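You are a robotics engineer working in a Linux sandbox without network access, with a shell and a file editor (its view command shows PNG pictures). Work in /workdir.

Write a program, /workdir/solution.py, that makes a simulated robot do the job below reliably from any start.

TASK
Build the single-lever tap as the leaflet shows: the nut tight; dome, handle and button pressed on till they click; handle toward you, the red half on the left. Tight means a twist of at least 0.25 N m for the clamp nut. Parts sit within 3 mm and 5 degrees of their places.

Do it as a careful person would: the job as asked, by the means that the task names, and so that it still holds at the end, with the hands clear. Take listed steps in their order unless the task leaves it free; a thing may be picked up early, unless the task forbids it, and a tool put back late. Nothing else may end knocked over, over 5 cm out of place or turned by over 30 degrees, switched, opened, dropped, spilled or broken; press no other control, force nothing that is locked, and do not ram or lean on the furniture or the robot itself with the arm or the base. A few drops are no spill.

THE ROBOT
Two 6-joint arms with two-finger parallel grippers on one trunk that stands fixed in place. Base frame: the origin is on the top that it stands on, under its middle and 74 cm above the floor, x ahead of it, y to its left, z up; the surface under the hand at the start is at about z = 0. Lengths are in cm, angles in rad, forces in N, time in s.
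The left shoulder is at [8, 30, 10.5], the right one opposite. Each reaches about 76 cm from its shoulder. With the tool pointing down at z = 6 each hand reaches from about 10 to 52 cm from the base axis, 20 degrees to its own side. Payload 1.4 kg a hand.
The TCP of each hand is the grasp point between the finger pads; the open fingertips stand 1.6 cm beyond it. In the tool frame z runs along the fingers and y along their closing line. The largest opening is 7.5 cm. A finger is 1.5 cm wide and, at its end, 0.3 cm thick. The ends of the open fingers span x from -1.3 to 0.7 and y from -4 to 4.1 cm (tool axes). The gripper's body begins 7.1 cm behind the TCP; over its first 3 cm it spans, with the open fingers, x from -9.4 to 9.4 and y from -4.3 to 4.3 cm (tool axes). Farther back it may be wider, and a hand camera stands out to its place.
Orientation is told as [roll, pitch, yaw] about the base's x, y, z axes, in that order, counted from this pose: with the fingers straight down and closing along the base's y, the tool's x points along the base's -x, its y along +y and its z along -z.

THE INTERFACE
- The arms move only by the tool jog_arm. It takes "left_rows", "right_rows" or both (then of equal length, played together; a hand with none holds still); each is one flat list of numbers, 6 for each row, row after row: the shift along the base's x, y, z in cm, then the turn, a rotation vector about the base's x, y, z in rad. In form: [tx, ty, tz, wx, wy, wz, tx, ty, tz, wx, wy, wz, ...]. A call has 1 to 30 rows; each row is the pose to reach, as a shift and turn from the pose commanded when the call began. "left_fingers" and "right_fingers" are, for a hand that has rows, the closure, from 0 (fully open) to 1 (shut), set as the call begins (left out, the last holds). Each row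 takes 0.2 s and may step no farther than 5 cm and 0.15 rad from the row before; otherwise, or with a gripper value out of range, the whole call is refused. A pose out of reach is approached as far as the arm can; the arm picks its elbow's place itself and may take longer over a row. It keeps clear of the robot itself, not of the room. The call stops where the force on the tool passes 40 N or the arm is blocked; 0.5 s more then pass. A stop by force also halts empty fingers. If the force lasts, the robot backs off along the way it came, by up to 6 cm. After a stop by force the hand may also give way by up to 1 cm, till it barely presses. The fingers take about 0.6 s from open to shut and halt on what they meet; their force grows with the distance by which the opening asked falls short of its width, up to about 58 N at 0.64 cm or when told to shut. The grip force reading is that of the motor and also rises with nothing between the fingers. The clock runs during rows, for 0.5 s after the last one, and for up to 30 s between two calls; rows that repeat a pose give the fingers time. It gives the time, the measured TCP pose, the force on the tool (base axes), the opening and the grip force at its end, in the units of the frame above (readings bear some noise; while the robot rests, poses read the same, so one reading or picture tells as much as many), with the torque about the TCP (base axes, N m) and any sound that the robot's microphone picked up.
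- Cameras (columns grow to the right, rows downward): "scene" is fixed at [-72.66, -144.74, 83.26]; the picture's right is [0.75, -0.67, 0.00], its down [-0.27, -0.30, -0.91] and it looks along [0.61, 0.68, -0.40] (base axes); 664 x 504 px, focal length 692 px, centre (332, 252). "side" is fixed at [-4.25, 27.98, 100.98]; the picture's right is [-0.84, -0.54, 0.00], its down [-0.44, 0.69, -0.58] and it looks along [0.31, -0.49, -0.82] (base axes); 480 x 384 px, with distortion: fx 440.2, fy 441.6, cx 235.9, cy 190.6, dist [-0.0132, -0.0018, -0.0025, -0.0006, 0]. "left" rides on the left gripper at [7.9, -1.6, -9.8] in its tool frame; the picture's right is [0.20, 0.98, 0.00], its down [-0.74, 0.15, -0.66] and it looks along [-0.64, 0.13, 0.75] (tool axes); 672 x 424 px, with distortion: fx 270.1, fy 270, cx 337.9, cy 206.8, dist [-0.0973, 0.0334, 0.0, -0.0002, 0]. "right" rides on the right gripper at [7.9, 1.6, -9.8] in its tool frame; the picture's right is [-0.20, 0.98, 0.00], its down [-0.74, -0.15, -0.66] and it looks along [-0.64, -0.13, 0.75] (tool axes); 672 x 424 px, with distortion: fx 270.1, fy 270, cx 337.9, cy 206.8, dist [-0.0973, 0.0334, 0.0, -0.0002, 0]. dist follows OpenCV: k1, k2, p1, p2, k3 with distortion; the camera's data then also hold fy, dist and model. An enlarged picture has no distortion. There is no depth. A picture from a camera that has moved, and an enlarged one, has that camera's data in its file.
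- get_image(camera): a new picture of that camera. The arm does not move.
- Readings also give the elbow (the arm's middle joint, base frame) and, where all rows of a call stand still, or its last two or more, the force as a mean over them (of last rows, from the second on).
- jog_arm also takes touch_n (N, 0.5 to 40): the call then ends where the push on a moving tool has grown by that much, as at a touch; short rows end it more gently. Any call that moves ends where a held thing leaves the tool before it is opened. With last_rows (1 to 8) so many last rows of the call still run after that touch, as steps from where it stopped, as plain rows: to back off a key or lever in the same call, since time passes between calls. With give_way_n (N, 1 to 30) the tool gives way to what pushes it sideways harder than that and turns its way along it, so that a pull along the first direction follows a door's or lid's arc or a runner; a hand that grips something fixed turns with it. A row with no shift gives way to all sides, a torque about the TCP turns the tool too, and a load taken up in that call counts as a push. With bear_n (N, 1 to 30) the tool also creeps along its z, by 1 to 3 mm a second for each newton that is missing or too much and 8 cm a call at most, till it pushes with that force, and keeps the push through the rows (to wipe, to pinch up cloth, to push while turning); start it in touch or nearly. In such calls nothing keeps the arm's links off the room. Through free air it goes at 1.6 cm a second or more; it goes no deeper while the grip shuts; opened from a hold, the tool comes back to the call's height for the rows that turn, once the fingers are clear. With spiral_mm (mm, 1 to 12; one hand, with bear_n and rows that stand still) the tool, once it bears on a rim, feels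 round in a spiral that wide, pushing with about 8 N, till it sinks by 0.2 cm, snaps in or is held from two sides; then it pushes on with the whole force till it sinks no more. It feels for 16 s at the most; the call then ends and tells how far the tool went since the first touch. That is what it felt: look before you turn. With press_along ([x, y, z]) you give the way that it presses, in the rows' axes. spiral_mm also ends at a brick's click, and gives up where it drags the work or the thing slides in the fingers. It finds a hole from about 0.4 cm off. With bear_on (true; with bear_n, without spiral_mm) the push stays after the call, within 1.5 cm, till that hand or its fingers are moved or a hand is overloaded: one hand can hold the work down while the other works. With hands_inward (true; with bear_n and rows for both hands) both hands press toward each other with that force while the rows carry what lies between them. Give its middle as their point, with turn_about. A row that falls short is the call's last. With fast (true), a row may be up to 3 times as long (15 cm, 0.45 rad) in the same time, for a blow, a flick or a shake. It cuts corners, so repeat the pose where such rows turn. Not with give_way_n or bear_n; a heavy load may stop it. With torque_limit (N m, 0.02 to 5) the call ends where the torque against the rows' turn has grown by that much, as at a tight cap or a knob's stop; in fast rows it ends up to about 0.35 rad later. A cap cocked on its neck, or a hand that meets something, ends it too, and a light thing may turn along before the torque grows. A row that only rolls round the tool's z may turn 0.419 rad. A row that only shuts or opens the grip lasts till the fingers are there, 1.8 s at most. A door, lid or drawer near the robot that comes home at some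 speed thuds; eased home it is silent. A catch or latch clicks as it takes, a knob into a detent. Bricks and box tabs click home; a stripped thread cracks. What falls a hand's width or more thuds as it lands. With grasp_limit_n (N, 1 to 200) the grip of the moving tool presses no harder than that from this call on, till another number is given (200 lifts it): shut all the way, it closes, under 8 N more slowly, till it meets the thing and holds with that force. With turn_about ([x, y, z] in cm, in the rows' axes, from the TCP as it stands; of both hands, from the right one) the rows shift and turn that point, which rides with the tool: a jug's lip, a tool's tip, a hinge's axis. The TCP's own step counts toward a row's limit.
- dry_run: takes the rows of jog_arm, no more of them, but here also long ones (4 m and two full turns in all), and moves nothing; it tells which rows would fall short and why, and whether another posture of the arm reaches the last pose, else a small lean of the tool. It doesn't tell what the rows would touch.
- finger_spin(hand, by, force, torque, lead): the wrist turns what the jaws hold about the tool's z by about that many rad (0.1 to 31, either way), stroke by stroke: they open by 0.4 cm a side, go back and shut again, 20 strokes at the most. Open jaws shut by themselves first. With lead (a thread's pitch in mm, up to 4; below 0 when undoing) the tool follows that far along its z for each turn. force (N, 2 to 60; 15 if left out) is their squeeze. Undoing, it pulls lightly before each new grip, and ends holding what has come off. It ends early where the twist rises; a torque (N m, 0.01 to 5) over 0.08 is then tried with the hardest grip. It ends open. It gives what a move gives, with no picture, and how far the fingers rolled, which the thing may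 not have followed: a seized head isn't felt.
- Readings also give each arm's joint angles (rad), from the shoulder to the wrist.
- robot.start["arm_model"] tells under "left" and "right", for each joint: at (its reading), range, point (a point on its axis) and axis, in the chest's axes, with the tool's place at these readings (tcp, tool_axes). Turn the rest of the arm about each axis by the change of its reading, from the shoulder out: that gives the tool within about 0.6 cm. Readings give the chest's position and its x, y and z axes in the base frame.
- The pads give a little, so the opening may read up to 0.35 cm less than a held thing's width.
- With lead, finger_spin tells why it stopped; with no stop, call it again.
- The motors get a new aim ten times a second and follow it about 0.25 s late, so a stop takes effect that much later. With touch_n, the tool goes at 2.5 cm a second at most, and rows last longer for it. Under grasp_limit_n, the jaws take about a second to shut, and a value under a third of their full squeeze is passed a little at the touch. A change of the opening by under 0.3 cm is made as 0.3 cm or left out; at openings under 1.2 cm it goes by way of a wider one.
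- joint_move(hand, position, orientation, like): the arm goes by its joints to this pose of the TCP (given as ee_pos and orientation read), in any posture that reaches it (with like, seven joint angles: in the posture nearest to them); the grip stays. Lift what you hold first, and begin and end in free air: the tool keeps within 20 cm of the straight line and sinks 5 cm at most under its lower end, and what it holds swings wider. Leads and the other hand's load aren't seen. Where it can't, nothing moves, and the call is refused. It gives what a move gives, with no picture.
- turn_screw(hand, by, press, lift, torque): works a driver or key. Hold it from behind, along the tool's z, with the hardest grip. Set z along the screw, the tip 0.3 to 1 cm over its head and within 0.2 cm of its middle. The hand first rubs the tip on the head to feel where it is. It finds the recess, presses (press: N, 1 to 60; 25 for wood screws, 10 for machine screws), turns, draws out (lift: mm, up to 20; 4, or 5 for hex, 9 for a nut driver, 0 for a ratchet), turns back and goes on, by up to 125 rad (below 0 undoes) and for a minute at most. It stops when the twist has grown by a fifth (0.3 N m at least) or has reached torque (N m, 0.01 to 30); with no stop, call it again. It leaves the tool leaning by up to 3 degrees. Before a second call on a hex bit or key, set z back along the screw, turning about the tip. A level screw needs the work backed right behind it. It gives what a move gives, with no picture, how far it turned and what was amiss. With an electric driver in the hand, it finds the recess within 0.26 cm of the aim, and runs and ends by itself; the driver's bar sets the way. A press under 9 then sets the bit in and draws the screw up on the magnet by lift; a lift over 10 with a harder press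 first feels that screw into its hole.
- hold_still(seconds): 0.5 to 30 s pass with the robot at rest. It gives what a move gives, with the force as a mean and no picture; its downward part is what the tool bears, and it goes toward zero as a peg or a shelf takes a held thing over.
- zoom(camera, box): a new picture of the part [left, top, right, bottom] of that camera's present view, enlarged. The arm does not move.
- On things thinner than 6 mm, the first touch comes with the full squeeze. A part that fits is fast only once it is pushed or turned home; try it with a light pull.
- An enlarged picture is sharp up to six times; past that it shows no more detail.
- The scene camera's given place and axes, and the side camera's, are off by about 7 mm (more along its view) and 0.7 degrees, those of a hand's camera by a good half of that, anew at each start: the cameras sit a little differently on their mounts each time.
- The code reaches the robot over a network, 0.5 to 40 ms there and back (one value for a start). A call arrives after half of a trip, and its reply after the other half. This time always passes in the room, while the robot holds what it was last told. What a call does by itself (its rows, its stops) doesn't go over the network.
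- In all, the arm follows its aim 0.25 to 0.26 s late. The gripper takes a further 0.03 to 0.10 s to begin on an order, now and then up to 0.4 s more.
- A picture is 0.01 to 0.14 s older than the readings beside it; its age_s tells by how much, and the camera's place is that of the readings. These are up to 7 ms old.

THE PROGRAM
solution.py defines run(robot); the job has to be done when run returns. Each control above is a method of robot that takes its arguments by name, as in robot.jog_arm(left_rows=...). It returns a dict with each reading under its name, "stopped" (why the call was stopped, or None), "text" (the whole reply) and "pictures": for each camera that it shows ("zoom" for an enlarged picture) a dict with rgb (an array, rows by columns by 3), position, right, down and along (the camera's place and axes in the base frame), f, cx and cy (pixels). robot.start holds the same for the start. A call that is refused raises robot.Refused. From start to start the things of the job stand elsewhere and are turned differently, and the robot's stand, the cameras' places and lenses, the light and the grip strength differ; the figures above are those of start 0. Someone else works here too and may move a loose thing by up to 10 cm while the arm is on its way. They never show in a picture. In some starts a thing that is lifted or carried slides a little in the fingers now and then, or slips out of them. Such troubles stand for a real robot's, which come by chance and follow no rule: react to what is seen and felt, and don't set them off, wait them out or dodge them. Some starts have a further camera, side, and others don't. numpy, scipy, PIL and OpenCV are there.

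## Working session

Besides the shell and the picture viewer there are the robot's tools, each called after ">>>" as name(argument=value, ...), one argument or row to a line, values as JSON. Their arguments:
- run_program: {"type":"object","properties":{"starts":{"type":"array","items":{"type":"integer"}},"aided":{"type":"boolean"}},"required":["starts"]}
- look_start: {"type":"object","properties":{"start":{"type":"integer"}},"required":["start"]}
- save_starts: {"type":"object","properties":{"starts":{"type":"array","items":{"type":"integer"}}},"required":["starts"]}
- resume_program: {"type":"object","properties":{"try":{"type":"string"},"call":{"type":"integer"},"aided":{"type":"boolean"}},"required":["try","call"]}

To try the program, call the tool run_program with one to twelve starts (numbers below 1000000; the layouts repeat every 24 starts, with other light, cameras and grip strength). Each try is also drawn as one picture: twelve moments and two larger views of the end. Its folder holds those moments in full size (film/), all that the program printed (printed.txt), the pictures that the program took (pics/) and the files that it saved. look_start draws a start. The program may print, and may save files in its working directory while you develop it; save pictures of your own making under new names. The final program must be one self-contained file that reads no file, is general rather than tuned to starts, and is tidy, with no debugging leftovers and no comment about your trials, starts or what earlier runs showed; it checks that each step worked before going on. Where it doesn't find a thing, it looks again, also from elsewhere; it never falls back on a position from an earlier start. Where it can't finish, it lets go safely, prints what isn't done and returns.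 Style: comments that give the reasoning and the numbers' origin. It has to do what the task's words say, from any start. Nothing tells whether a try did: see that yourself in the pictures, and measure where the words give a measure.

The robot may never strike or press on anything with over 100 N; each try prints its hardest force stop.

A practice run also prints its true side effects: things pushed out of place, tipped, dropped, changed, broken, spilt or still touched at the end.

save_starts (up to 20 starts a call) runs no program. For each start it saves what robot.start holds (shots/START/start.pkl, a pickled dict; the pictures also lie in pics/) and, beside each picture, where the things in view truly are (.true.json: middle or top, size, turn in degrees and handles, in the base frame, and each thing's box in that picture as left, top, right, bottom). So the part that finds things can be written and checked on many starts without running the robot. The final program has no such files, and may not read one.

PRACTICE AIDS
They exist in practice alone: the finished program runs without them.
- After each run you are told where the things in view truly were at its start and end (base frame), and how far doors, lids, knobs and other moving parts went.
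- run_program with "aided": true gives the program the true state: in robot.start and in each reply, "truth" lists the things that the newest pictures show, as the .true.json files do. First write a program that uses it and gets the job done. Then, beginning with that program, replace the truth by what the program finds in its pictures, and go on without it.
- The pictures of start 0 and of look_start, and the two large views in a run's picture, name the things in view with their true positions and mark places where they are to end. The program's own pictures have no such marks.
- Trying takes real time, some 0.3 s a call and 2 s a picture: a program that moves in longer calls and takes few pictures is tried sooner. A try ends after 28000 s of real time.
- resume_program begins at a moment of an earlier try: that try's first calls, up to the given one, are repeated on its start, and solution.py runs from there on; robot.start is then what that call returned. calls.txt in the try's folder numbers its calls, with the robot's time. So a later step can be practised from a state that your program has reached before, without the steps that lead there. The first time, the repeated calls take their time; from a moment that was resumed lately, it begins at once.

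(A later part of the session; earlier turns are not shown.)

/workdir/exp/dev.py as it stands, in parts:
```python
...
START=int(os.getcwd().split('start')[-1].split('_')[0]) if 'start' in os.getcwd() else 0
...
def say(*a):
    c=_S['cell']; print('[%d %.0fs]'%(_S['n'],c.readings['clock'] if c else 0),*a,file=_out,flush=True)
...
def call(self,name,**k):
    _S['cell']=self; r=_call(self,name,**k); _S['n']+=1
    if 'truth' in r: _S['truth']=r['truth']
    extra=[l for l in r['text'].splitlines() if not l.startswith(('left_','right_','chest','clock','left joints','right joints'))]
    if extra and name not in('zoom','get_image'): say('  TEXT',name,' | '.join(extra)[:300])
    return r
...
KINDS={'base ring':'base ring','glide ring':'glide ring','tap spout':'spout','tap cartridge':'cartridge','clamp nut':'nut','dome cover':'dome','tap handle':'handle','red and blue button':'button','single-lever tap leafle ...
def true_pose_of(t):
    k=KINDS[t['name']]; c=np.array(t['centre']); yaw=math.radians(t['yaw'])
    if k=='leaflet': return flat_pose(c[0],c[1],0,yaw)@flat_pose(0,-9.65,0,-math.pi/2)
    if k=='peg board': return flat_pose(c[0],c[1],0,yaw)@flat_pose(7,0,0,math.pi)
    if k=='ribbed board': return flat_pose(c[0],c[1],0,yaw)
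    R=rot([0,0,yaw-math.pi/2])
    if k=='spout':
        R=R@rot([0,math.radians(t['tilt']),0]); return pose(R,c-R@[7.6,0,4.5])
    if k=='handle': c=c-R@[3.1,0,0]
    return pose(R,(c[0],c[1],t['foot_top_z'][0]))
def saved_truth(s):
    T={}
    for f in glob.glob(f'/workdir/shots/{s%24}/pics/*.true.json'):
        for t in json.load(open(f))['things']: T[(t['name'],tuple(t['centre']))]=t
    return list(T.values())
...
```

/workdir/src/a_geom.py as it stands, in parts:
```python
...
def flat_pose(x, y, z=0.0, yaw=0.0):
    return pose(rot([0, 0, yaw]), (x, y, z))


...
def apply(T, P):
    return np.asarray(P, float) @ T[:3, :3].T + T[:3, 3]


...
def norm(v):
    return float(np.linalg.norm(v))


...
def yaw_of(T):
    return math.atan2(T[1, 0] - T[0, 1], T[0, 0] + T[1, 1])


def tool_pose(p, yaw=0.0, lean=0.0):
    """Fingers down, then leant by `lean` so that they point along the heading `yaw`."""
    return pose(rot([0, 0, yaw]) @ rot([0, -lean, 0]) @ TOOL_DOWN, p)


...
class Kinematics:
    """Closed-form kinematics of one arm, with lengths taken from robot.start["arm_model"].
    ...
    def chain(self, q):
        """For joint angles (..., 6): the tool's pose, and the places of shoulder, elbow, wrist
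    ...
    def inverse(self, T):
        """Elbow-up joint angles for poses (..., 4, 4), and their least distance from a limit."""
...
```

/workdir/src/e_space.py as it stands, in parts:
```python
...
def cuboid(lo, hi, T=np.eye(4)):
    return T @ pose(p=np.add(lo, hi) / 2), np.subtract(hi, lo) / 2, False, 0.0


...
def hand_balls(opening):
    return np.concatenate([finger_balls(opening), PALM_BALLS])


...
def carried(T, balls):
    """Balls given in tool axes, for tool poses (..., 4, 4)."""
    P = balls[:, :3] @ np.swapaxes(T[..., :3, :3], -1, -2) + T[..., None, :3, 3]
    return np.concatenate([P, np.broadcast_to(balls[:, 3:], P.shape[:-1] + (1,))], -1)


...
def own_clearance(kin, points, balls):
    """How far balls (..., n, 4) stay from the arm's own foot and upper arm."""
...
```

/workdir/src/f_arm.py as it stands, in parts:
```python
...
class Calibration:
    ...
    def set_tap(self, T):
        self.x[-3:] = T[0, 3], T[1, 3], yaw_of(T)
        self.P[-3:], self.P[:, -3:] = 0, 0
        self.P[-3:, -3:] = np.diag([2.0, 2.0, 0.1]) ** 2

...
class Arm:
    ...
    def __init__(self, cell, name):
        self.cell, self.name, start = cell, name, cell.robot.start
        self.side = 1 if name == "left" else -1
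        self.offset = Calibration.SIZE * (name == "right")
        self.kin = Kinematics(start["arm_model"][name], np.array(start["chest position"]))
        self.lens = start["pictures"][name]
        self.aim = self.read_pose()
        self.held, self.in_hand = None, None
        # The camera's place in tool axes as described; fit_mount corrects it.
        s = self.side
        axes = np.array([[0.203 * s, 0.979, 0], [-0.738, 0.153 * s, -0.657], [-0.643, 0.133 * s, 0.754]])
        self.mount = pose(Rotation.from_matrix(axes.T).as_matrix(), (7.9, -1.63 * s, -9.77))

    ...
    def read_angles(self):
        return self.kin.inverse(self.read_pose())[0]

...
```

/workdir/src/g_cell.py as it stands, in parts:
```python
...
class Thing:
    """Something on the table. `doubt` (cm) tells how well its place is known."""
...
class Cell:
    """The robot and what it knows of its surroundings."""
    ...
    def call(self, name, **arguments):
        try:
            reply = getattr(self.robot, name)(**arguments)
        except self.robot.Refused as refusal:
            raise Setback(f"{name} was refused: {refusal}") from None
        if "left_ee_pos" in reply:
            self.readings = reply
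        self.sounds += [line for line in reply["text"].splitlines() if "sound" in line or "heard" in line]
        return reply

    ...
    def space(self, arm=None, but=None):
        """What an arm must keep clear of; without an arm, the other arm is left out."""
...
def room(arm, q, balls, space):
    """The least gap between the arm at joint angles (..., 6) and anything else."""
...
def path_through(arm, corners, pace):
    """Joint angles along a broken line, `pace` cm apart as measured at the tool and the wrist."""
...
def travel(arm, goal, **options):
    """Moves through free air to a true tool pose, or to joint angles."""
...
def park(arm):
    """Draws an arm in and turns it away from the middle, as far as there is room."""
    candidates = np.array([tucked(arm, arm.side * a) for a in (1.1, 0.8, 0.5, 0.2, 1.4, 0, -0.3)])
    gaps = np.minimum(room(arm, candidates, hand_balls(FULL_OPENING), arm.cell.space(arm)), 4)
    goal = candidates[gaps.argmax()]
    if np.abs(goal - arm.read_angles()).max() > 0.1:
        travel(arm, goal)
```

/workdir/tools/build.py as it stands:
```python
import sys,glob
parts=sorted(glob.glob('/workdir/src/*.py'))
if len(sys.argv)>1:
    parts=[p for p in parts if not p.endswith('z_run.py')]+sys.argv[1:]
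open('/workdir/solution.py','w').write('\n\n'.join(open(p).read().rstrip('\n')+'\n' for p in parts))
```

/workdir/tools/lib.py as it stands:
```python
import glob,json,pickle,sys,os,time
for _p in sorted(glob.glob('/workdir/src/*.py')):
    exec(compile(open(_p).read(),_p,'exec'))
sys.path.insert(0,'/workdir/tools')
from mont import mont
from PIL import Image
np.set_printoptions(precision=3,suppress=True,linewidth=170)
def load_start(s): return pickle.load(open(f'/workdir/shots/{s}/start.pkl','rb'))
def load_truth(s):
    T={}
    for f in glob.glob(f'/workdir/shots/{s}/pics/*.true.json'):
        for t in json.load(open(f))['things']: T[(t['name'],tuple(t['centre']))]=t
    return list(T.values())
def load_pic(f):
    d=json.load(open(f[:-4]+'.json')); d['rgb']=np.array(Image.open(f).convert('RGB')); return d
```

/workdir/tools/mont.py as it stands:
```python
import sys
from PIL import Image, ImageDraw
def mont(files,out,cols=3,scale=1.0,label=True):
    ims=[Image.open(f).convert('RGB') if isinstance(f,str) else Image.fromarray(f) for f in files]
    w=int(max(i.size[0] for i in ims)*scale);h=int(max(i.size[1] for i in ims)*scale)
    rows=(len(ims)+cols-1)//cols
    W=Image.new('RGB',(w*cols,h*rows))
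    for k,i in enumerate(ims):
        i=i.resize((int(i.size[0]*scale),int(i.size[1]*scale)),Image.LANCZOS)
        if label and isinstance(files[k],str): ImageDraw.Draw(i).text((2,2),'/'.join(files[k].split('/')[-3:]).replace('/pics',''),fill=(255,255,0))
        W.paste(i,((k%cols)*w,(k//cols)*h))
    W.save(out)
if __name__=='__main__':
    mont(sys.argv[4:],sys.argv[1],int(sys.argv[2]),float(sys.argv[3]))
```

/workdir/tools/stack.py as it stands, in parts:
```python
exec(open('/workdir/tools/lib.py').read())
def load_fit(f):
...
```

View /tmp/m.png

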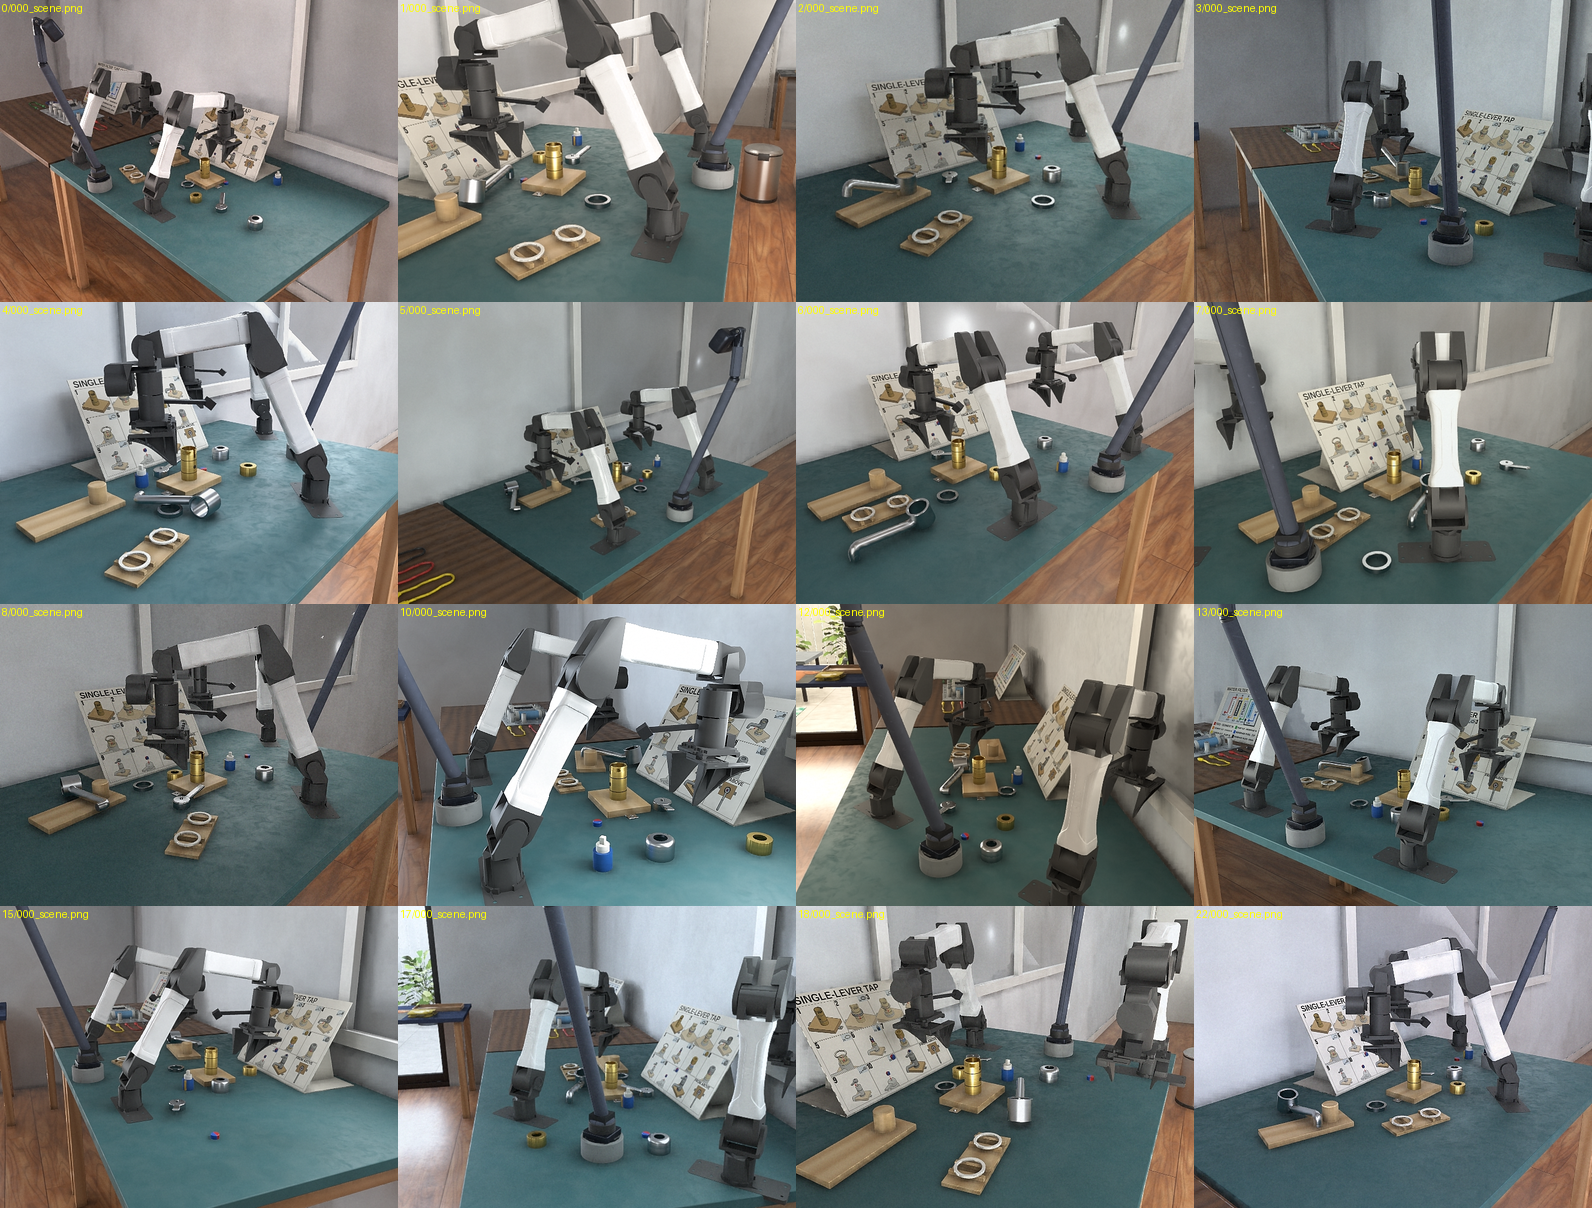

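View /tmp/m2.png

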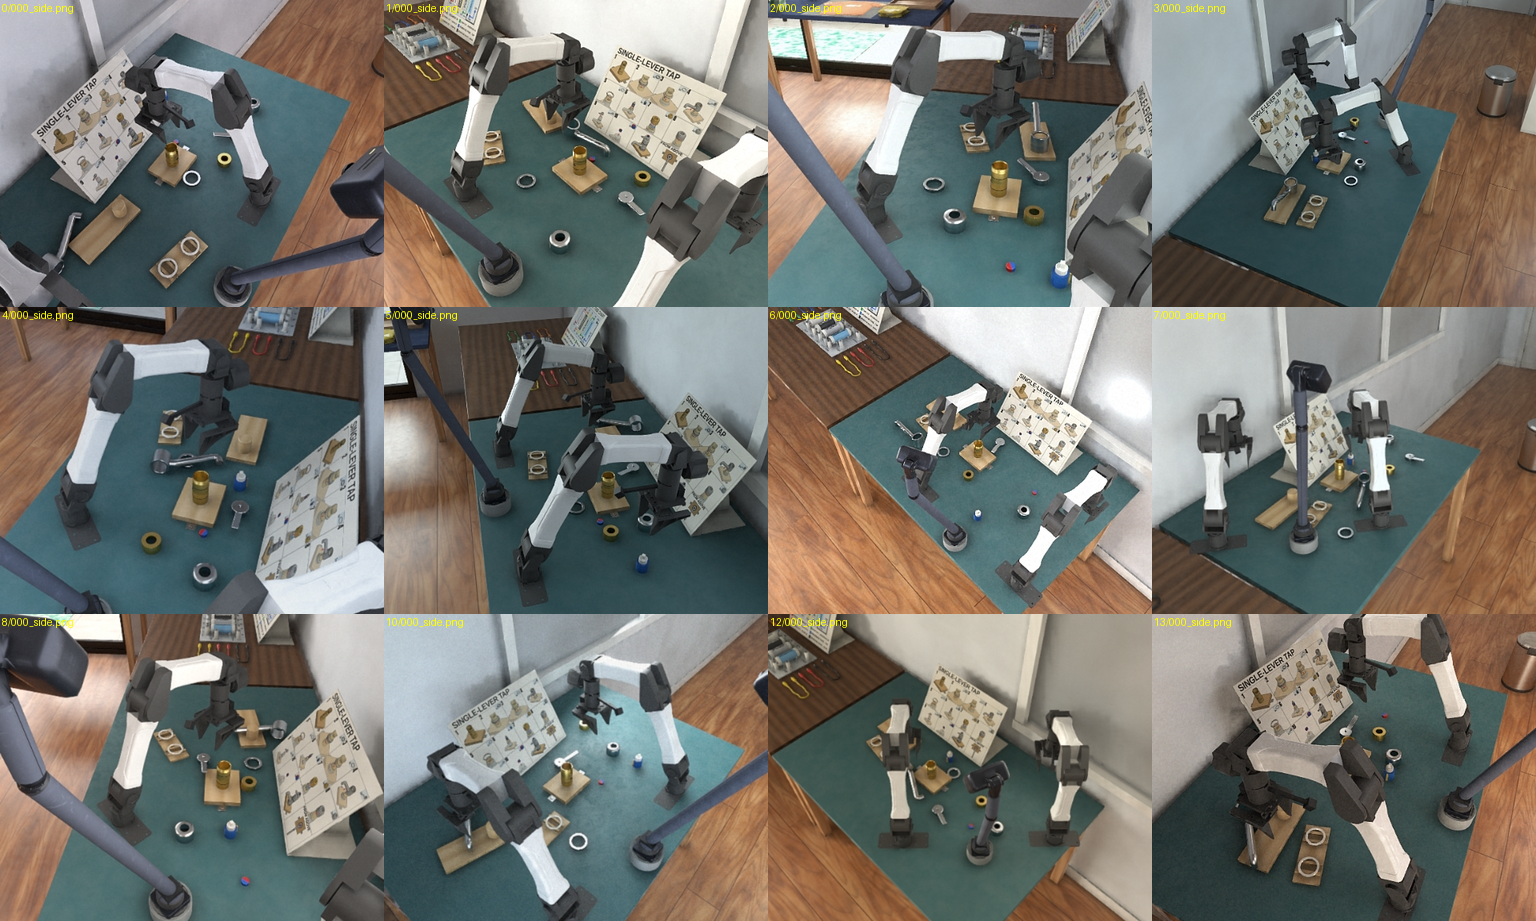

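```bash
cd /workdir; cat > /tmp/t.py <<'E'
exec(open('/workdir/tools/lib.py').read())
src=open('/workdir/exp/dev.py').read(); exec(src[src.index('KINDS='):src.index('def saved_truth')])
import collections
D=collections.defaultdict(list)
for s in range(24):
    T=load_truth(s); row=[]
    for t in T:
        k=KINDS[t['name']]; c=np.array(t['centre'][:2]); d=min(norm(c-(6,30)),norm(c-(6,-30))); D[k].append(round(d))
        if k=='spout': sp=(t['tilt'],t['yaw'],t['foot_top_z'],t['centre'][2])
        if k=='leaflet': lf=t['yaw']
    st=load_start(s)
    print(s,len(T),'leaf',lf,'spout',sp,np.round(st['left_ee_pos']),np.round(st['right_ee_pos']))
for k in D: print(k,sorted(D[k]))
K=Kinematics(st['arm_model']['left'],np.array(st['chest position']))
print(K.limits.T)
for r,z,l in ((17,22,.3),(20,22,.25),(20,24,.35),(22,19,.1),(22,17,0),(22,28,.5),(18,27,.5)):
    T=tool_pose((6+r,30,z),0,l); q,m=K.inverse(T); _,pts=K.chain(q)
    print(r,z,l,q,round(m,2),'own',own_clearance(K,pts,carried(T,hand_balls(0))).round(1),'elbow',pts[1],'cam',apply(T,(7.9,0,-9.8)))
E
python /tmp/t.py
```

```text
0 12 leaf -88.0 spout (90, 94.0, [-1.7, 5.6], 2.0) [40. 30. 11.] [ 40. -30.  12.]
1 12 leaf -90.0 spout (20, 6.0, [-5.1, 10.3], 2.6) [40. 30. 11.] [ 40. -30.  12.]
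2 12 leaf -137.0 spout (1, 145.0, [1.1, 10.6], 5.8) [40. 30. 12.] [ 31. -30.  13.]
3 12 leaf -132.0 spout (1, 142.0, [1.1, 10.6], 5.8) [39. 30. 13.] [ 31. -30.  13.]
4 12 leaf -136.0 spout (90, 143.0, [-0.9, 5.5], 2.3) [40. 30. 12.] [ 31. -30.  13.]
5 12 leaf -91.0 spout (90, 167.0, [-1.7, 5.6], 2.0) [40. 30. 11.] [ 40. -30.  12.]
6 12 leaf -91.0 spout (20, -178.0, [-5.1, 10.3], 2.6) [40. 30. 11.] [ 40. -30.  12.]
7 12 leaf -39.0 spout (20, -112.0, [-5.1, 10.3], 2.6) [39. 22. 13.] [ 40. -30.  13.]
8 12 leaf -136.0 spout (90, -61.0, [-0.3, 5.5], 2.6) [39. 30. 12.] [ 31. -30.  13.]
9 12 leaf -135.0 spout (1, 152.0, [1.1, 10.6], 5.8) [18. 53. 12.] [ 31. -30.  13.]
10 12 leaf -85.0 spout (15, -121.0, [-3.8, 10.1], 3.2) [40. 30. 11.] [ 40. -30.  12.]
11 12 leaf -96.0 spout (1, -180.0, [1.1, 10.6], 5.8) [40. 30. 10.] [ 40. -30.  12.]
12 12 leaf -135.0 spout (101, 151.0, [-2.0, 6.3], 2.2) [40. 30. 12.] [ 31. -30.  13.]
13 12 leaf -98.0 spout (15, -137.0, [-3.8, 10.1], 3.2) [40. 30. 11.] [ 40. -30.  12.]
14 12 leaf -91.0 spout (90, -132.0, [-0.3, 5.4], 2.6) [40. 30. 11.] [ 40. -30.  12.]
15 12 leaf -91.0 spout (90, 93.0, [-0.4, 5.4], 2.5) [40. 30. 10.] [ 40. -30.  12.]
16 12 leaf -97.0 spout (22, -88.0, [-5.2, 10.9], 2.8) [40. 30. 11.] [ 40. -30.  12.]
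17 12 leaf -130.0 spout (20, -70.0, [-5.1, 10.3], 2.6) [39. 30. 12.] [ 31. -30.  13.]
18 12 leaf 180.0 spout (20, -66.0, [-5.2, 10.4], 2.6) [40. 30. 11.] [ 39. -22.  12.]
19 12 leaf -91.0 spout (20, -52.0, [-5.1, 10.3], 2.6) [40. 30. 11.] [ 40. -30.  12.]
20 12 leaf -135.0 spout (1, 163.0, [1.1, 10.6], 5.8) [40. 30. 11.] [ 31. -30.  13.]
21 12 leaf -90.0 spout (20, -18.0, [-5.1, 10.3], 2.6) [39. 30. 12.] [ 40. -30.  12.]
22 12 leaf -130.0 spout (15, -145.0, [-3.8, 10.1], 3.2) [39. 30. 12.] [ 30. -24.  13.]
23 12 leaf -87.0 spout (26, 6.0, [-4.3, 11.0], 3.3) [40. 30. 12.] [ 40. -30.  13.]
base ring [15, 18, 18, 19, 20, 21, 22, 23, 24, 26, 28, 28, 29, 29, 30, 33, 35, 37, 38, 39, 40, 44, 46, 47]
glide ring [13, 14, 14, 14, 15, 17, 17, 19, 19, 19, 21, 21, 24, 24, 25, 25, 25, 27, 27, 28, 28, 28, 28, 28, 30, 30, 32, 32, 34, 36, 36, 37, 38, 39, 39, 40, 42, 43, 44, 45, 46, 47, 48, 50, 53, 55, 61, 69]
spout [18, 21, 23, 28, 31, 35, 35, 37, 37, 41, 43, 43, 43, 44, 45, 45, 46, 50, 50, 54, 59, 59, 60, 60]
cartridge [16, 17, 19, 19, 21, 25, 26, 30, 30, 31, 31, 32, 32, 32, 33, 33, 34, 41, 42, 44, 45, 45, 49, 55]
nut [15, 15, 17, 18, 18, 22, 23, 25, 27, 28, 28, 30, 31, 33, 37, 39, 40, 41, 42, 46, 47, 48, 49, 53]
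dome [19, 19, 19, 20, 20, 21, 23, 23, 25, 25, 29, 29, 30, 30, 31, 32, 34, 35, 37, 40, 40, 42, 52, 65]
handle [13, 18, 21, 26, 30, 30, 30, 30, 33, 36, 37, 38, 38, 41, 41, 41, 42, 42, 45, 46, 46, 49, 49, 49]
button [19, 19, 20, 21, 22, 22, 26, 26, 27, 28, 28, 29, 29, 29, 33, 34, 34, 36, 36, 41, 41, 42, 42, 48]
leaflet [41, 51, 52, 53, 53, 53, 54, 55, 56, 57, 58, 58, 59, 59, 60, 61, 61, 62, 62, 63, 63, 63, 64, 65]
peg board [28, 34, 35, 36, 37, 38, 41, 41, 41, 43, 44, 45, 45, 45, 49, 54, 57, 57, 57, 58, 58, 59, 60, 70]
ribbed board [15, 16, 16, 17, 19, 21, 23, 25, 26, 26, 27, 30, 31, 32, 35, 35, 39, 40, 42, 44, 46, 49, 51, 65]
[[-2.583 -1.536  0.035 -1.536  0.035 -2.059]
 [ 3.019  2.059  3.054  1.536  3.107  2.059]]
17 22 0.3 [-0.001 -0.404  1.743  1.502  1.571 -0.001] 0.03 own 5.1 elbow [-2.358 29.985 34.791] cam [12.557 30.    29.028]
20 22 0.25 [-0.001 -0.257  1.646  1.502  1.571 -0.001] 0.03 own 6.1 elbow [ 1.311 29.988 36.048] cam [15.921 30.    29.541]
20 24 0.35 [-0.001 -0.31   1.606  1.496  1.571 -0.001] 0.04 own 6.5 elbow [-0.048 29.987 35.653] cam [15.219 30.    30.497]
22 19 0.1 [-0.    -0.09   1.639  1.493  1.571 -0.   ] 0.04 own 6.2 elbow [ 5.626 29.99  36.804] cam [19.161 30.    27.962]
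22 17 0 [-0.    -0.018  1.665  1.495  1.571 -0.   ] 0.04 own 6.0 elbow [ 7.522 29.991 36.908] cam [20.1 30.  26.8]
22 28 0.5 [-0.001 -0.293  1.447  1.488  1.571 -0.001] 0.05 own 7.9 elbow [ 0.381 29.987 35.786] cam [16.369 30.    32.813]
18 27 0.5 [-0.001 -0.442  1.575  1.509  1.57  -0.001] 0.03 own 6.6 elbow [-3.291 29.983 34.371] cam [12.369 30.    31.813]
```

```bash
cd /workdir; cat > exp/s1.py <<'E'
def run(robot):
    cell=Cell(robot); _S['cell']=cell
    cell.things=[Thing(KINDS[t['name']],true_pose_of(t),.5) for t in saved_truth(START) if 'leaflet' in t['name']]
    L=cell.things[0].T; c=apply(L,(-19.3,0,0)); a=round(yaw_of(L)/(math.pi/4))*math.pi/4
    cell.calibration.set_tap(L@flat_pose(20,0))
    cell.walls=[cuboid((-50,-200,-10),(0,200,200),flat_pose(c[0],c[1],0,a))]
    log=[]
    def stance(arm,h,r,z,l):
        q=arm.kin.inverse(tool_pose((arm.kin.base[0]+r,arm.kin.base[1],z),0,l))[0]; return np.r_[h,q[1:]]
    for arm in cell.arms:
        q=arm.read_angles(); arm.run(path_through(arm,[q,stance(arm,q[0],17,21.5,.3)],3.2)[0],fingers=1.0)
    for cam in ('scene','side'):
        if cam in robot.start['pictures']: log.append((cam,'T',cell.call('get_image',camera=cam)['pictures'][cam],{k:v for k,v in cell.readings.items() if k not in('pictures','text')}))
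    for arm in cell.arms:
        for tag,P,hs in (('A',(17,21.5,.3),(-.6,0,.6,1.2)),('B',(16,17.5,0),(1.5,.9,.3,-.3,-.9))):
            for h in hs:
                q=stance(arm,-arm.side*h,*P)
                if room(arm,q,hand_balls(0),cell.space(arm))<2: say('skip',arm.name,tag,h); continue
                try: travel(arm,q)
                except Setback as e: say('fail',arm.name,tag,h,e); continue
                log.append((arm.name,tag,cell.call('get_image',camera=arm.name)['pictures'][arm.name],{k:v for k,v in cell.readings.items() if k not in('pictures','text')}))
        park(arm)
    pickle.dump((robot.start,log),open('survey.pkl','wb'))
E
python tools/build.py exp/dev.py exp/s1.py; df -h /workdir | tail -1
```

```text
/dev/vda        252G  2.3G   79G   3% /
```

>>> run_program(
  starts=[0,1,2,3,4,5,6,7,8,9,10,11],
)

```text
start 0: the program ran to its end; ended at 48 s after 42 calls; force stops 0; side effects: none; picture: runs/015_start0/film.png
truly, at the start (base frame, cm): base ring middle [28.4, -24.1, 0.6], turned -95.0 degrees; glide ring middle [18.0, 5.1, 1.8], turned -12.0 degrees; tap spout middle [48.3, 15.0, 2.0], turned 94.0 degrees; glide ring middle [16.1, -3.7, 1.8], turned -12.0 degrees; tap cartridge middle [57.5, -49.3, 3.0], turned 61.0 degrees; clamp nut middle [22.6, -35.9, 1.3], turned -31.0 degrees; dome cover middle [25.8, -64.2, 1.8], turned 6.0 degrees; tap handle middle [27.0, -46.1, 1.7], turned 131.0 degrees; red and blue button middle [41.3, -34.2, 0.5], turned -99.0 degrees; single-lever tap leaflet middle [60.0, -20.2, 13.3], turned -88.0 degrees; peg board middle [41.2, 4.9, 2.9], turned -96.0 degrees; ribbed board middle [17.0, 0.7, 0.8], turned -102.0 degrees
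truly, at the end (base frame, cm): base ring middle [28.4, -24.1, 0.6], turned -95.0 degrees; glide ring middle [18.0, 5.1, 1.8], turned -12.0 degrees; tap spout middle [48.3, 15.0, 2.0], turned 94.0 degrees; glide ring middle [16.1, -3.7, 1.8], turned -12.0 degrees; tap cartridge middle [57.5, -49.3, 3.0], turned 61.0 degrees; clamp nut middle [22.6, -35.9, 1.3], turned -31.0 degrees; dome cover middle [25.8, -64.2, 1.8], turned 6.0 degrees; tap handle middle [27.0, -46.1, 1.7], turned 131.0 degrees; red and blue button middle [41.3, -34.2, 0.5], turned -99.0 degrees; ribbed board middle [17.0, 0.7, 0.8], turned -102.0 degrees; peg board middle [41.2, 4.9, 2.9], turned -96.0 degrees

start 1: the program ran to its end; ended at 48 s after 42 calls; force stops 0; side effects: none; picture: runs/015_start1/film.png
truly, at the start (base frame, cm): base ring middle [22.2, 22.4, 0.6], turned -46.0 degrees; glide ring middle [24.4, 47.5, 1.8], turned -25.0 degrees; tap spout middle [48.9, 24.3, 2.6], turned 6.0 degrees; glide ring middle [20.6, 39.4, 1.8], turned -25.0 degrees; tap cartridge middle [47.5, -21.3, 3.0], turned 175.0 degrees; clamp nut middle [49.7, -0.3, 1.3], turned 81.0 degrees; dome cover middle [16.2, -2.0, 1.8], turned 102.0 degrees; tap handle middle [39.4, -5.4, 1.7], turned -14.0 degrees; red and blue button middle [44.6, 16.9, 0.5], turned 9.0 degrees; peg board middle [47.7, 47.8, 2.9], turned -102.0 degrees; ribbed board middle [22.5, 43.5, 0.8], turned -115.0 degrees; single-lever tap leaflet middle [65.8, 13.1, 13.3], turned -90.0 degrees
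truly, at the end (base frame, cm): base ring middle [22.2, 22.4, 0.6], turned -46.0 degrees; glide ring middle [24.4, 47.5, 1.8], turned -25.0 degrees; tap spout middle [48.9, 24.3, 2.6], turned 6.0 degrees; glide ring middle [20.6, 39.4, 1.8], turned -25.0 degrees; tap cartridge middle [47.5, -21.3, 3.0], turned 175.0 degrees; clamp nut middle [49.7, -0.3, 1.3], turned 81.0 degrees; dome cover middle [16.2, -2.0, 1.8], turned 102.0 degrees; tap handle middle [39.4, -5.4, 1.7], turned -14.0 degrees; red and blue button middle [44.6, 16.9, 0.5], turned 9.0 degrees; ribbed board middle [22.5, 43.5, 0.8], turned -115.0 degrees

start 2: the program ran to its end; ended at 40 s after 36 calls; force stops 0; side effects: none; picture: runs/015_start2/film.png
truly, at the start (base frame, cm): base ring middle [25.0, 32.8, 0.6], turned -165.0 degrees; glide ring middle [50.7, 51.9, 1.8], turned -25.0 degrees; tap spout middle [64.7, 36.3, 5.8], turned 145.0 degrees; glide ring middle [46.8, 43.8, 1.8], turned -25.0 degrees; tap cartridge middle [30.0, -9.3, 3.0], turned 42.0 degrees; clamp nut middle [38.3, 8.0, 1.3], turned -78.0 degrees; dome cover middle [21.2, 16.6, 1.8], turned 29.0 degrees; tap handle middle [50.3, 21.9, 1.7], turned -174.0 degrees; red and blue button middle [24.0, -0.9, 0.5], turned -22.0 degrees; ribbed board middle [48.7, 47.8, 0.8], turned -115.0 degrees; peg board middle [64.1, 35.4, 2.9], turned -125.0 degrees; single-lever tap leaflet middle [56.2, 0.8, 13.3], turned -137.0 degrees
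truly, at the end (base frame, cm): base ring middle [25.0, 32.8, 0.6], turned -165.0 degrees; glide ring middle [50.7, 51.9, 1.8], turned -25.0 degrees; tap spout middle [64.7, 36.3, 5.8], turned 145.0 degrees; glide ring middle [46.8, 43.8, 1.8], turned -25.0 degrees; tap cartridge middle [30.0, -9.3, 3.0], turned 42.0 degrees; clamp nut middle [38.3, 8.0, 1.3], turned -78.0 degrees; dome cover middle [21.2, 16.6, 1.8], turned 29.0 degrees; tap handle middle [50.3, 21.9, 1.7], turned -174.0 degrees; red and blue button middle [24.0, -0.9, 0.5], turned -22.0 degrees

start 3: the program ran to its end; ended at 39 s after 34 calls; force stops 0; side effects: none; picture: runs/015_start3/film.png
truly, at the start (base frame, cm): base ring middle [34.1, 34.5, 0.6], turned 62.0 degrees; glide ring middle [57.6, 48.4, 1.8], turned -39.0 degrees; tap spout middle [64.4, 37.4, 5.8], turned 142.0 degrees; glide ring middle [52.0, 41.4, 1.8], turned -39.0 degrees; tap cartridge middle [43.8, 15.3, 3.0], turned 77.0 degrees; clamp nut middle [16.3, -5.4, 1.3], turned 47.0 degrees; dome cover middle [26.8, 27.0, 1.8], turned 170.0 degrees; tap handle middle [24.8, 6.1, 1.7], turned -155.0 degrees; red and blue button middle [16.7, 11.0, 0.5], turned -135.0 degrees; ribbed board middle [54.8, 44.9, 0.8], turned -129.0 degrees; peg board middle [63.7, 36.5, 2.9], turned -128.0 degrees; single-lever tap leaflet middle [52.3, -1.5, 13.3], turned -132.0 degrees
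truly, at the end (base frame, cm): base ring middle [34.1, 34.5, 0.6], turned 62.0 degrees; glide ring middle [57.6, 48.4, 1.8], turned -39.0 degrees; tap spout middle [64.4, 37.4, 5.8], turned 142.0 degrees; glide ring middle [52.0, 41.4, 1.8], turned -39.0 degrees; tap cartridge middle [43.8, 15.3, 3.0], turned 77.0 degrees; clamp nut middle [16.3, -5.4, 1.3], turned 47.0 degrees; dome cover middle [26.8, 27.0, 1.8], turned 170.0 degrees; tap handle middle [24.8, 6.1, 1.7], turned -155.0 degrees; red and blue button middle [16.7, 11.0, 0.5], turned -135.0 degrees; single-lever tap leaflet middle [52.3, -1.5, 13.3], turned -132.0 degrees

start 4: the program ran to its end; ended at 40 s after 36 calls; force stops 0; side effects: none; picture: runs/015_start4/film.png
truly, at the start (base frame, cm): base ring middle [41.0, 35.4, 0.6], turned -45.0 degrees; glide ring middle [46.5, 56.2, 1.8], turned -31.0 degrees; tap spout middle [40.4, 33.7, 2.3], turned 143.0 degrees; glide ring middle [41.8, 48.4, 1.8], turned -31.0 degrees; tap cartridge middle [49.2, 19.5, 3.0], turned 69.0 degrees; clamp nut middle [19.5, 12.8, 1.3], turned -163.0 degrees; dome cover middle [26.1, -1.1, 1.8], turned 112.0 degrees; tap handle middle [42.1, 10.0, 1.7], turned -43.0 degrees; red and blue button middle [32.2, 10.1, 0.5], turned -65.0 degrees; peg board middle [62.6, 35.7, 2.9], turned -135.0 degrees; ribbed board middle [44.1, 52.3, 0.8], turned -121.0 degrees; single-lever tap leaflet middle [50.9, -5.2, 13.3], turned -136.0 degrees
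truly, at the end (base frame, cm): base ring middle [41.0, 35.4, 0.6], turned -45.0 degrees; glide ring middle [46.5, 56.2, 1.8], turned -31.0 degrees; tap spout middle [40.4, 33.7, 2.3], turned 143.0 degrees; glide ring middle [41.8, 48.4, 1.8], turned -31.0 degrees; tap cartridge middle [49.2, 19.5, 3.0], turned 69.0 degrees; clamp nut middle [19.5, 12.8, 1.3], turned -163.0 degrees; dome cover middle [26.1, -1.1, 1.8], turned 112.0 degrees; tap handle middle [42.1, 10.0, 1.7], turned -43.0 degrees; red and blue button middle [32.2, 10.1, 0.5], turned -65.0 degrees; single-lever tap leaflet middle [50.9, -5.2, 13.3], turned -136.0 degrees

start 5: the program ran to its end; ended at 47 s after 42 calls; force stops 0; side effects: none; picture: runs/015_start5/film.png
truly, at the start (base frame, cm): base ring middle [25.4, -7.8, 0.6], turned -132.0 degrees; glide ring middle [18.1, 22.8, 1.8], turned -8.0 degrees; tap spout middle [55.9, 37.5, 2.0], turned 167.0 degrees; glide ring middle [16.8, 13.9, 1.8], turned -8.0 degrees; tap cartridge middle [37.3, -36.0, 3.0], turned 142.0 degrees; clamp nut middle [32.6, -22.1, 1.3], turned -57.0 degrees; dome cover middle [44.7, -20.9, 1.8], turned -33.0 degrees; tap handle middle [48.5, 5.2, 1.7], turned -58.0 degrees; red and blue button middle [31.3, -15.9, 0.5], turned -98.0 degrees; peg board middle [50.2, 25.4, 2.9], turned -90.0 degrees; ribbed board middle [17.5, 18.4, 0.8], turned -98.0 degrees; single-lever tap leaflet middle [66.4, -7.6, 13.3], turned -91.0 degrees
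truly, at the end (base frame, cm): base ring middle [25.4, -7.8, 0.6], turned -132.0 degrees; glide ring middle [18.1, 22.8, 1.8], turned -8.0 degrees; tap spout middle [55.9, 37.5, 2.0], turned 167.0 degrees; glide ring middle [16.8, 13.9, 1.8], turned -8.0 degrees; tap cartridge middle [37.3, -36.0, 3.0], turned 142.0 degrees; clamp nut middle [32.6, -22.1, 1.3], turned -57.0 degrees; dome cover middle [44.7, -20.9, 1.8], turned -33.0 degrees; tap handle middle [48.5, 5.2, 1.7], turned -58.0 degrees; red and blue button middle [31.3, -15.9, 0.5], turned -98.0 degrees; ribbed board middle [17.5, 18.4, 0.8], turned -98.0 degrees; peg board middle [50.2, 25.4, 2.9], turned -90.0 degrees

start 6: the program ran to its end; ended at 48 s after 42 calls; force stops 0; side effects: none; picture: runs/015_start6/film.png
truly, at the start (base frame, cm): base ring middle [26.6, 37.3, 0.6], turned 148.0 degrees; glide ring middle [33.1, 58.0, 1.8], turned -6.0 degrees; tap spout middle [21.1, 57.1, 2.6], turned -178.0 degrees; glide ring middle [32.1, 49.0, 1.8], turned -6.0 degrees; tap cartridge middle [14.4, 1.3, 3.0], turned 159.0 degrees; clamp nut middle [25.7, 19.0, 1.3], turned -61.0 degrees; dome cover middle [30.1, -10.7, 1.8], turned -155.0 degrees; tap handle middle [47.5, 21.8, 1.7], turned -73.0 degrees; red and blue button middle [41.6, -7.2, 0.5], turned 12.0 degrees; peg board middle [44.0, 54.5, 2.9], turned -90.0 degrees; ribbed board middle [32.6, 53.5, 0.8], turned -96.0 degrees; single-lever tap leaflet middle [66.2, 12.8, 13.3], turned -91.0 degrees
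truly, at the end (base frame, cm): base ring middle [26.6, 37.3, 0.6], turned 148.0 degrees; glide ring middle [33.1, 58.0, 1.8], turned -6.0 degrees; tap spout middle [21.1, 57.1, 2.6], turned -178.0 degrees; glide ring middle [32.1, 49.0, 1.8], turned -6.0 degrees; tap cartridge middle [14.4, 1.3, 3.0], turned 159.0 degrees; clamp nut middle [25.7, 19.0, 1.3], turned -61.0 degrees; dome cover middle [30.1, -10.7, 1.8], turned -155.0 degrees; tap handle middle [47.5, 21.8, 1.7], turned -73.0 degrees; red and blue button middle [41.6, -7.2, 0.5], turned 12.0 degrees

start 7: the program ran to its end; ended at 33 s after 28 calls; force stops 0; side effects: none; picture: runs/015_start7/film.png
truly, at the start (base frame, cm): base ring middle [2.3, -15.7, 0.6], turned -159.0 degrees; glide ring middle [11.8, -3.2, 1.8], turned 53.0 degrees; tap spout middle [23.8, -27.0, 2.6], turned -112.0 degrees; glide ring middle [19.1, -8.6, 1.8], turned 53.0 degrees; tap cartridge middle [50.5, -28.1, 3.0], turned -65.0 degrees; clamp nut middle [39.9, -43.7, 1.3], turned -60.0 degrees; dome cover middle [66.8, -51.8, 1.8], turned -165.0 degrees; tap handle middle [46.2, -58.3, 1.7], turned -59.0 degrees; red and blue button middle [42.0, -32.4, 0.5], turned 75.0 degrees; single-lever tap leaflet middle [55.9, -10.9, 13.3], turned -39.0 degrees; peg board middle [20.8, 6.0, 2.9], turned -45.0 degrees; ribbed board middle [15.5, -5.9, 0.8], turned -37.0 degrees
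truly, at the end (base frame, cm): base ring middle [2.3, -15.7, 0.6], turned -159.0 degrees; glide ring middle [11.8, -3.2, 1.8], turned 53.0 degrees; tap spout middle [23.8, -27.0, 2.6], turned -112.0 degrees; glide ring middle [19.1, -8.6, 1.8], turned 53.0 degrees; tap cartridge middle [50.5, -28.1, 3.0], turned -65.0 degrees; clamp nut middle [39.9, -43.7, 1.3], turned -60.0 degrees; dome cover middle [66.8, -51.8, 1.8], turned -165.0 degrees; tap handle middle [46.2, -58.3, 1.7], turned -59.0 degrees; red and blue button middle [42.0, -32.4, 0.5], turned 75.0 degrees; peg board middle [20.8, 6.0, 2.9], turned -45.0 degrees; ribbed board middle [15.5, -5.9, 0.8], turned -37.0 degrees

start 8: the program ran to its end; ended at 40 s after 36 calls; force stops 0; side effects: none; picture: runs/015_start8/film.png
truly, at the start (base frame, cm): base ring middle [52.1, 20.3, 0.6], turned 135.0 degrees; glide ring middle [38.5, 51.0, 1.8], turned -16.0 degrees; tap spout middle [65.6, 30.3, 2.6], turned -61.0 degrees; glide ring middle [36.0, 42.4, 1.8], turned -16.0 degrees; tap cartridge middle [25.8, 5.4, 3.0], turned 69.0 degrees; clamp nut middle [43.3, 14.4, 1.3], turned 148.0 degrees; dome cover middle [15.8, 13.6, 1.8], turned 6.0 degrees; tap handle middle [38.5, 30.3, 1.7], turned -41.0 degrees; red and blue button middle [18.1, -7.2, 0.5], turned -168.0 degrees; ribbed board middle [37.3, 46.7, 0.8], turned -106.0 degrees; peg board middle [65.7, 34.7, 2.9], turned -128.0 degrees; single-lever tap leaflet middle [54.0, -1.5, 13.3], turned -136.0 degrees
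truly, at the end (base frame, cm): base ring middle [52.1, 20.3, 0.6], turned 135.0 degrees; glide ring middle [38.5, 51.0, 1.8], turned -16.0 degrees; tap spout middle [65.6, 30.3, 2.6], turned -61.0 degrees; glide ring middle [36.0, 42.4, 1.8], turned -16.0 degrees; tap cartridge middle [25.8, 5.4, 3.0], turned 69.0 degrees; clamp nut middle [43.3, 14.4, 1.3], turned 148.0 degrees; dome cover middle [15.8, 13.6, 1.8], turned 6.0 degrees; tap handle middle [38.5, 30.3, 1.7], turned -41.0 degrees; red and blue button middle [18.1, -7.2, 0.5], turned -168.0 degrees; single-lever tap leaflet middle [54.0, -1.5, 13.3], turned -136.0 degrees

start 9: the program ran to its end; ended at 42 s after 36 calls; force stops 0; side effects: none; picture: runs/015_start9/film.png
truly, at the start (base frame, cm): base ring middle [46.7, 13.2, 0.6], turned -161.0 degrees; glide ring middle [41.0, 53.4, 1.8], turned -12.0 degrees; tap spout middle [55.7, 31.9, 5.8], turned 152.0 degrees; glide ring middle [39.0, 44.6, 1.8], turned -12.0 degrees; tap cartridge middle [22.3, 28.7, 3.0], turned 20.0 degrees; clamp nut middle [22.6, -4.4, 1.3], turned -67.0 degrees; dome cover middle [35.4, -0.6, 1.8], turned 173.0 degrees; tap handle middle [27.7, 8.6, 1.7], turned 68.0 degrees; red and blue button middle [41.0, 7.1, 0.5], turned -89.0 degrees; ribbed board middle [40.0, 49.0, 0.8], turned -102.0 degrees; single-lever tap leaflet middle [60.5, 1.7, 13.3], turned -135.0 degrees; peg board middle [55.2, 30.9, 2.9], turned -118.0 degrees
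truly, at the end (base frame, cm): base ring middle [46.7, 13.2, 0.6], turned -161.0 degrees; glide ring middle [41.0, 53.4, 1.8], turned -12.0 degrees; tap spout middle [55.7, 31.9, 5.8], turned 152.0 degrees; glide ring middle [39.0, 44.6, 1.8], turned -12.0 degrees; tap cartridge middle [22.3, 28.7, 3.0], turned 20.0 degrees; clamp nut middle [22.6, -4.4, 1.3], turned -67.0 degrees; dome cover middle [35.4, -0.6, 1.8], turned 173.0 degrees; tap handle middle [27.7, 8.6, 1.7], turned 68.0 degrees; red and blue button middle [41.0, 7.1, 0.5], turned -89.0 degrees

start 10: the program ran to its end; ended at 48 s after 42 calls; force stops 0; side effects: none; picture: runs/015_start10/film.png
truly, at the start (base frame, cm): base ring middle [18.5, 9.9, 0.6], turned 125.0 degrees; glide ring middle [28.7, 19.2, 1.8], turned 1.0 degrees; tap spout middle [48.9, 29.4, 3.2], turned -121.0 degrees; glide ring middle [28.8, 10.2, 1.8], turned 1.0 degrees; tap cartridge middle [23.2, -31.2, 3.0], turned 135.0 degrees; clamp nut middle [53.5, -35.9, 1.3], turned -8.0 degrees; dome cover middle [34.7, -31.1, 1.8], turned 92.0 degrees; tap handle middle [45.1, -14.5, 1.7], turned -17.0 degrees; red and blue button middle [28.2, -14.8, 0.5], turned -109.0 degrees; peg board middle [42.3, 31.6, 2.9], turned -105.0 degrees; ribbed board middle [28.7, 14.7, 0.8], turned -89.0 degrees; single-lever tap leaflet middle [63.3, -4.2, 13.3], turned -85.0 degrees
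truly, at the end (base frame, cm): base ring middle [18.5, 9.9, 0.6], turned 125.0 degrees; glide ring middle [28.7, 19.2, 1.8], turned 1.0 degrees; tap spout middle [48.9, 29.4, 3.2], turned -121.0 degrees; glide ring middle [28.8, 10.2, 1.8], turned 1.0 degrees; tap cartridge middle [23.2, -31.2, 3.0], turned 135.0 degrees; clamp nut middle [53.5, -35.9, 1.3], turned -8.0 degrees; dome cover middle [34.7, -31.1, 1.8], turned 92.0 degrees; tap handle middle [45.1, -14.5, 1.7], turned -17.0 degrees; red and blue button middle [28.2, -14.8, 0.5], turned -109.0 degrees; ribbed board middle [28.7, 14.7, 0.8], turned -89.0 degrees; peg board middle [42.3, 31.6, 2.9], turned -105.0 degrees

start 11: the program ran to its end; ended at 48 s after 42 calls; force stops 0; side effects: none; picture: runs/015_start11/film.png
truly, at the start (base frame, cm): base ring middle [33.1, 23.6, 0.6], turned -166.0 degrees; glide ring middle [23.4, 9.3, 1.8], turned -3.0 degrees; tap spout middle [45.3, 9.1, 5.8], turned -180.0 degrees; glide ring middle [22.9, 0.3, 1.8], turned -3.0 degrees; tap cartridge middle [24.1, -11.1, 3.0], turned -106.0 degrees; clamp nut middle [17.3, -20.9, 1.3], turned 121.0 degrees; dome cover middle [35.3, -47.1, 1.8], turned 104.0 degrees; tap handle middle [36.4, -32.2, 1.7], turned -29.0 degrees; red and blue button middle [25.3, -30.8, 0.5], turned -167.0 degrees; single-lever tap leaflet middle [58.7, -26.6, 13.3], turned -96.0 degrees; peg board middle [45.3, 8.0, 2.9], turned -90.0 degrees; ribbed board middle [23.1, 4.8, 0.8], turned -93.0 degrees
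truly, at the end (base frame, cm): base ring middle [33.1, 23.6, 0.6], turned -166.0 degrees; glide ring middle [23.4, 9.3, 1.8], turned -3.0 degrees; tap spout middle [45.3, 9.1, 5.8], turned -180.0 degrees; glide ring middle [22.9, 0.3, 1.8], turned -3.0 degrees; tap cartridge middle [24.1, -11.1, 3.0], turned -106.0 degrees; clamp nut middle [17.3, -20.9, 1.3], turned 121.0 degrees; dome cover middle [35.3, -47.1, 1.8], turned 104.0 degrees; tap handle middle [36.4, -32.2, 1.7], turned -29.0 degrees; red and blue button middle [25.3, -30.8, 0.5], turned -167.0 degrees; ribbed board middle [23.1, 4.8, 0.8], turned -93.0 degrees; peg board middle [45.3, 8.0, 2.9], turned -90.0 degrees
```

```bash
cd /workdir; cat > /tmp/t.py <<'E'
exec(open('/workdir/tools/lib.py').read())
st,log=pickle.load(open('/workdir/runs/015_start4/survey.pkl','rb'))
print([(l[0],l[1]) for l in log])
mont([l[2]['rgb'][::-1,::-1].copy() if l[1]!='T' else l[2]['rgb'] for l in log][2:],'/tmp/m.png',4,.62)
E
python /tmp/t.py
```

```text
[('scene', 'T'), ('side', 'T'), ('left', 'A'), ('left', 'A'), ('left', 'A'), ('left', 'A'), ('left', 'B'), ('left', 'B'), ('left', 'B'), ('left', 'B'), ('left', 'B'), ('right', 'A'), ('right', 'A'), ('right', 'A'), ('right', 'B'), ('right', 'B'), ('right', 'B')]
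```

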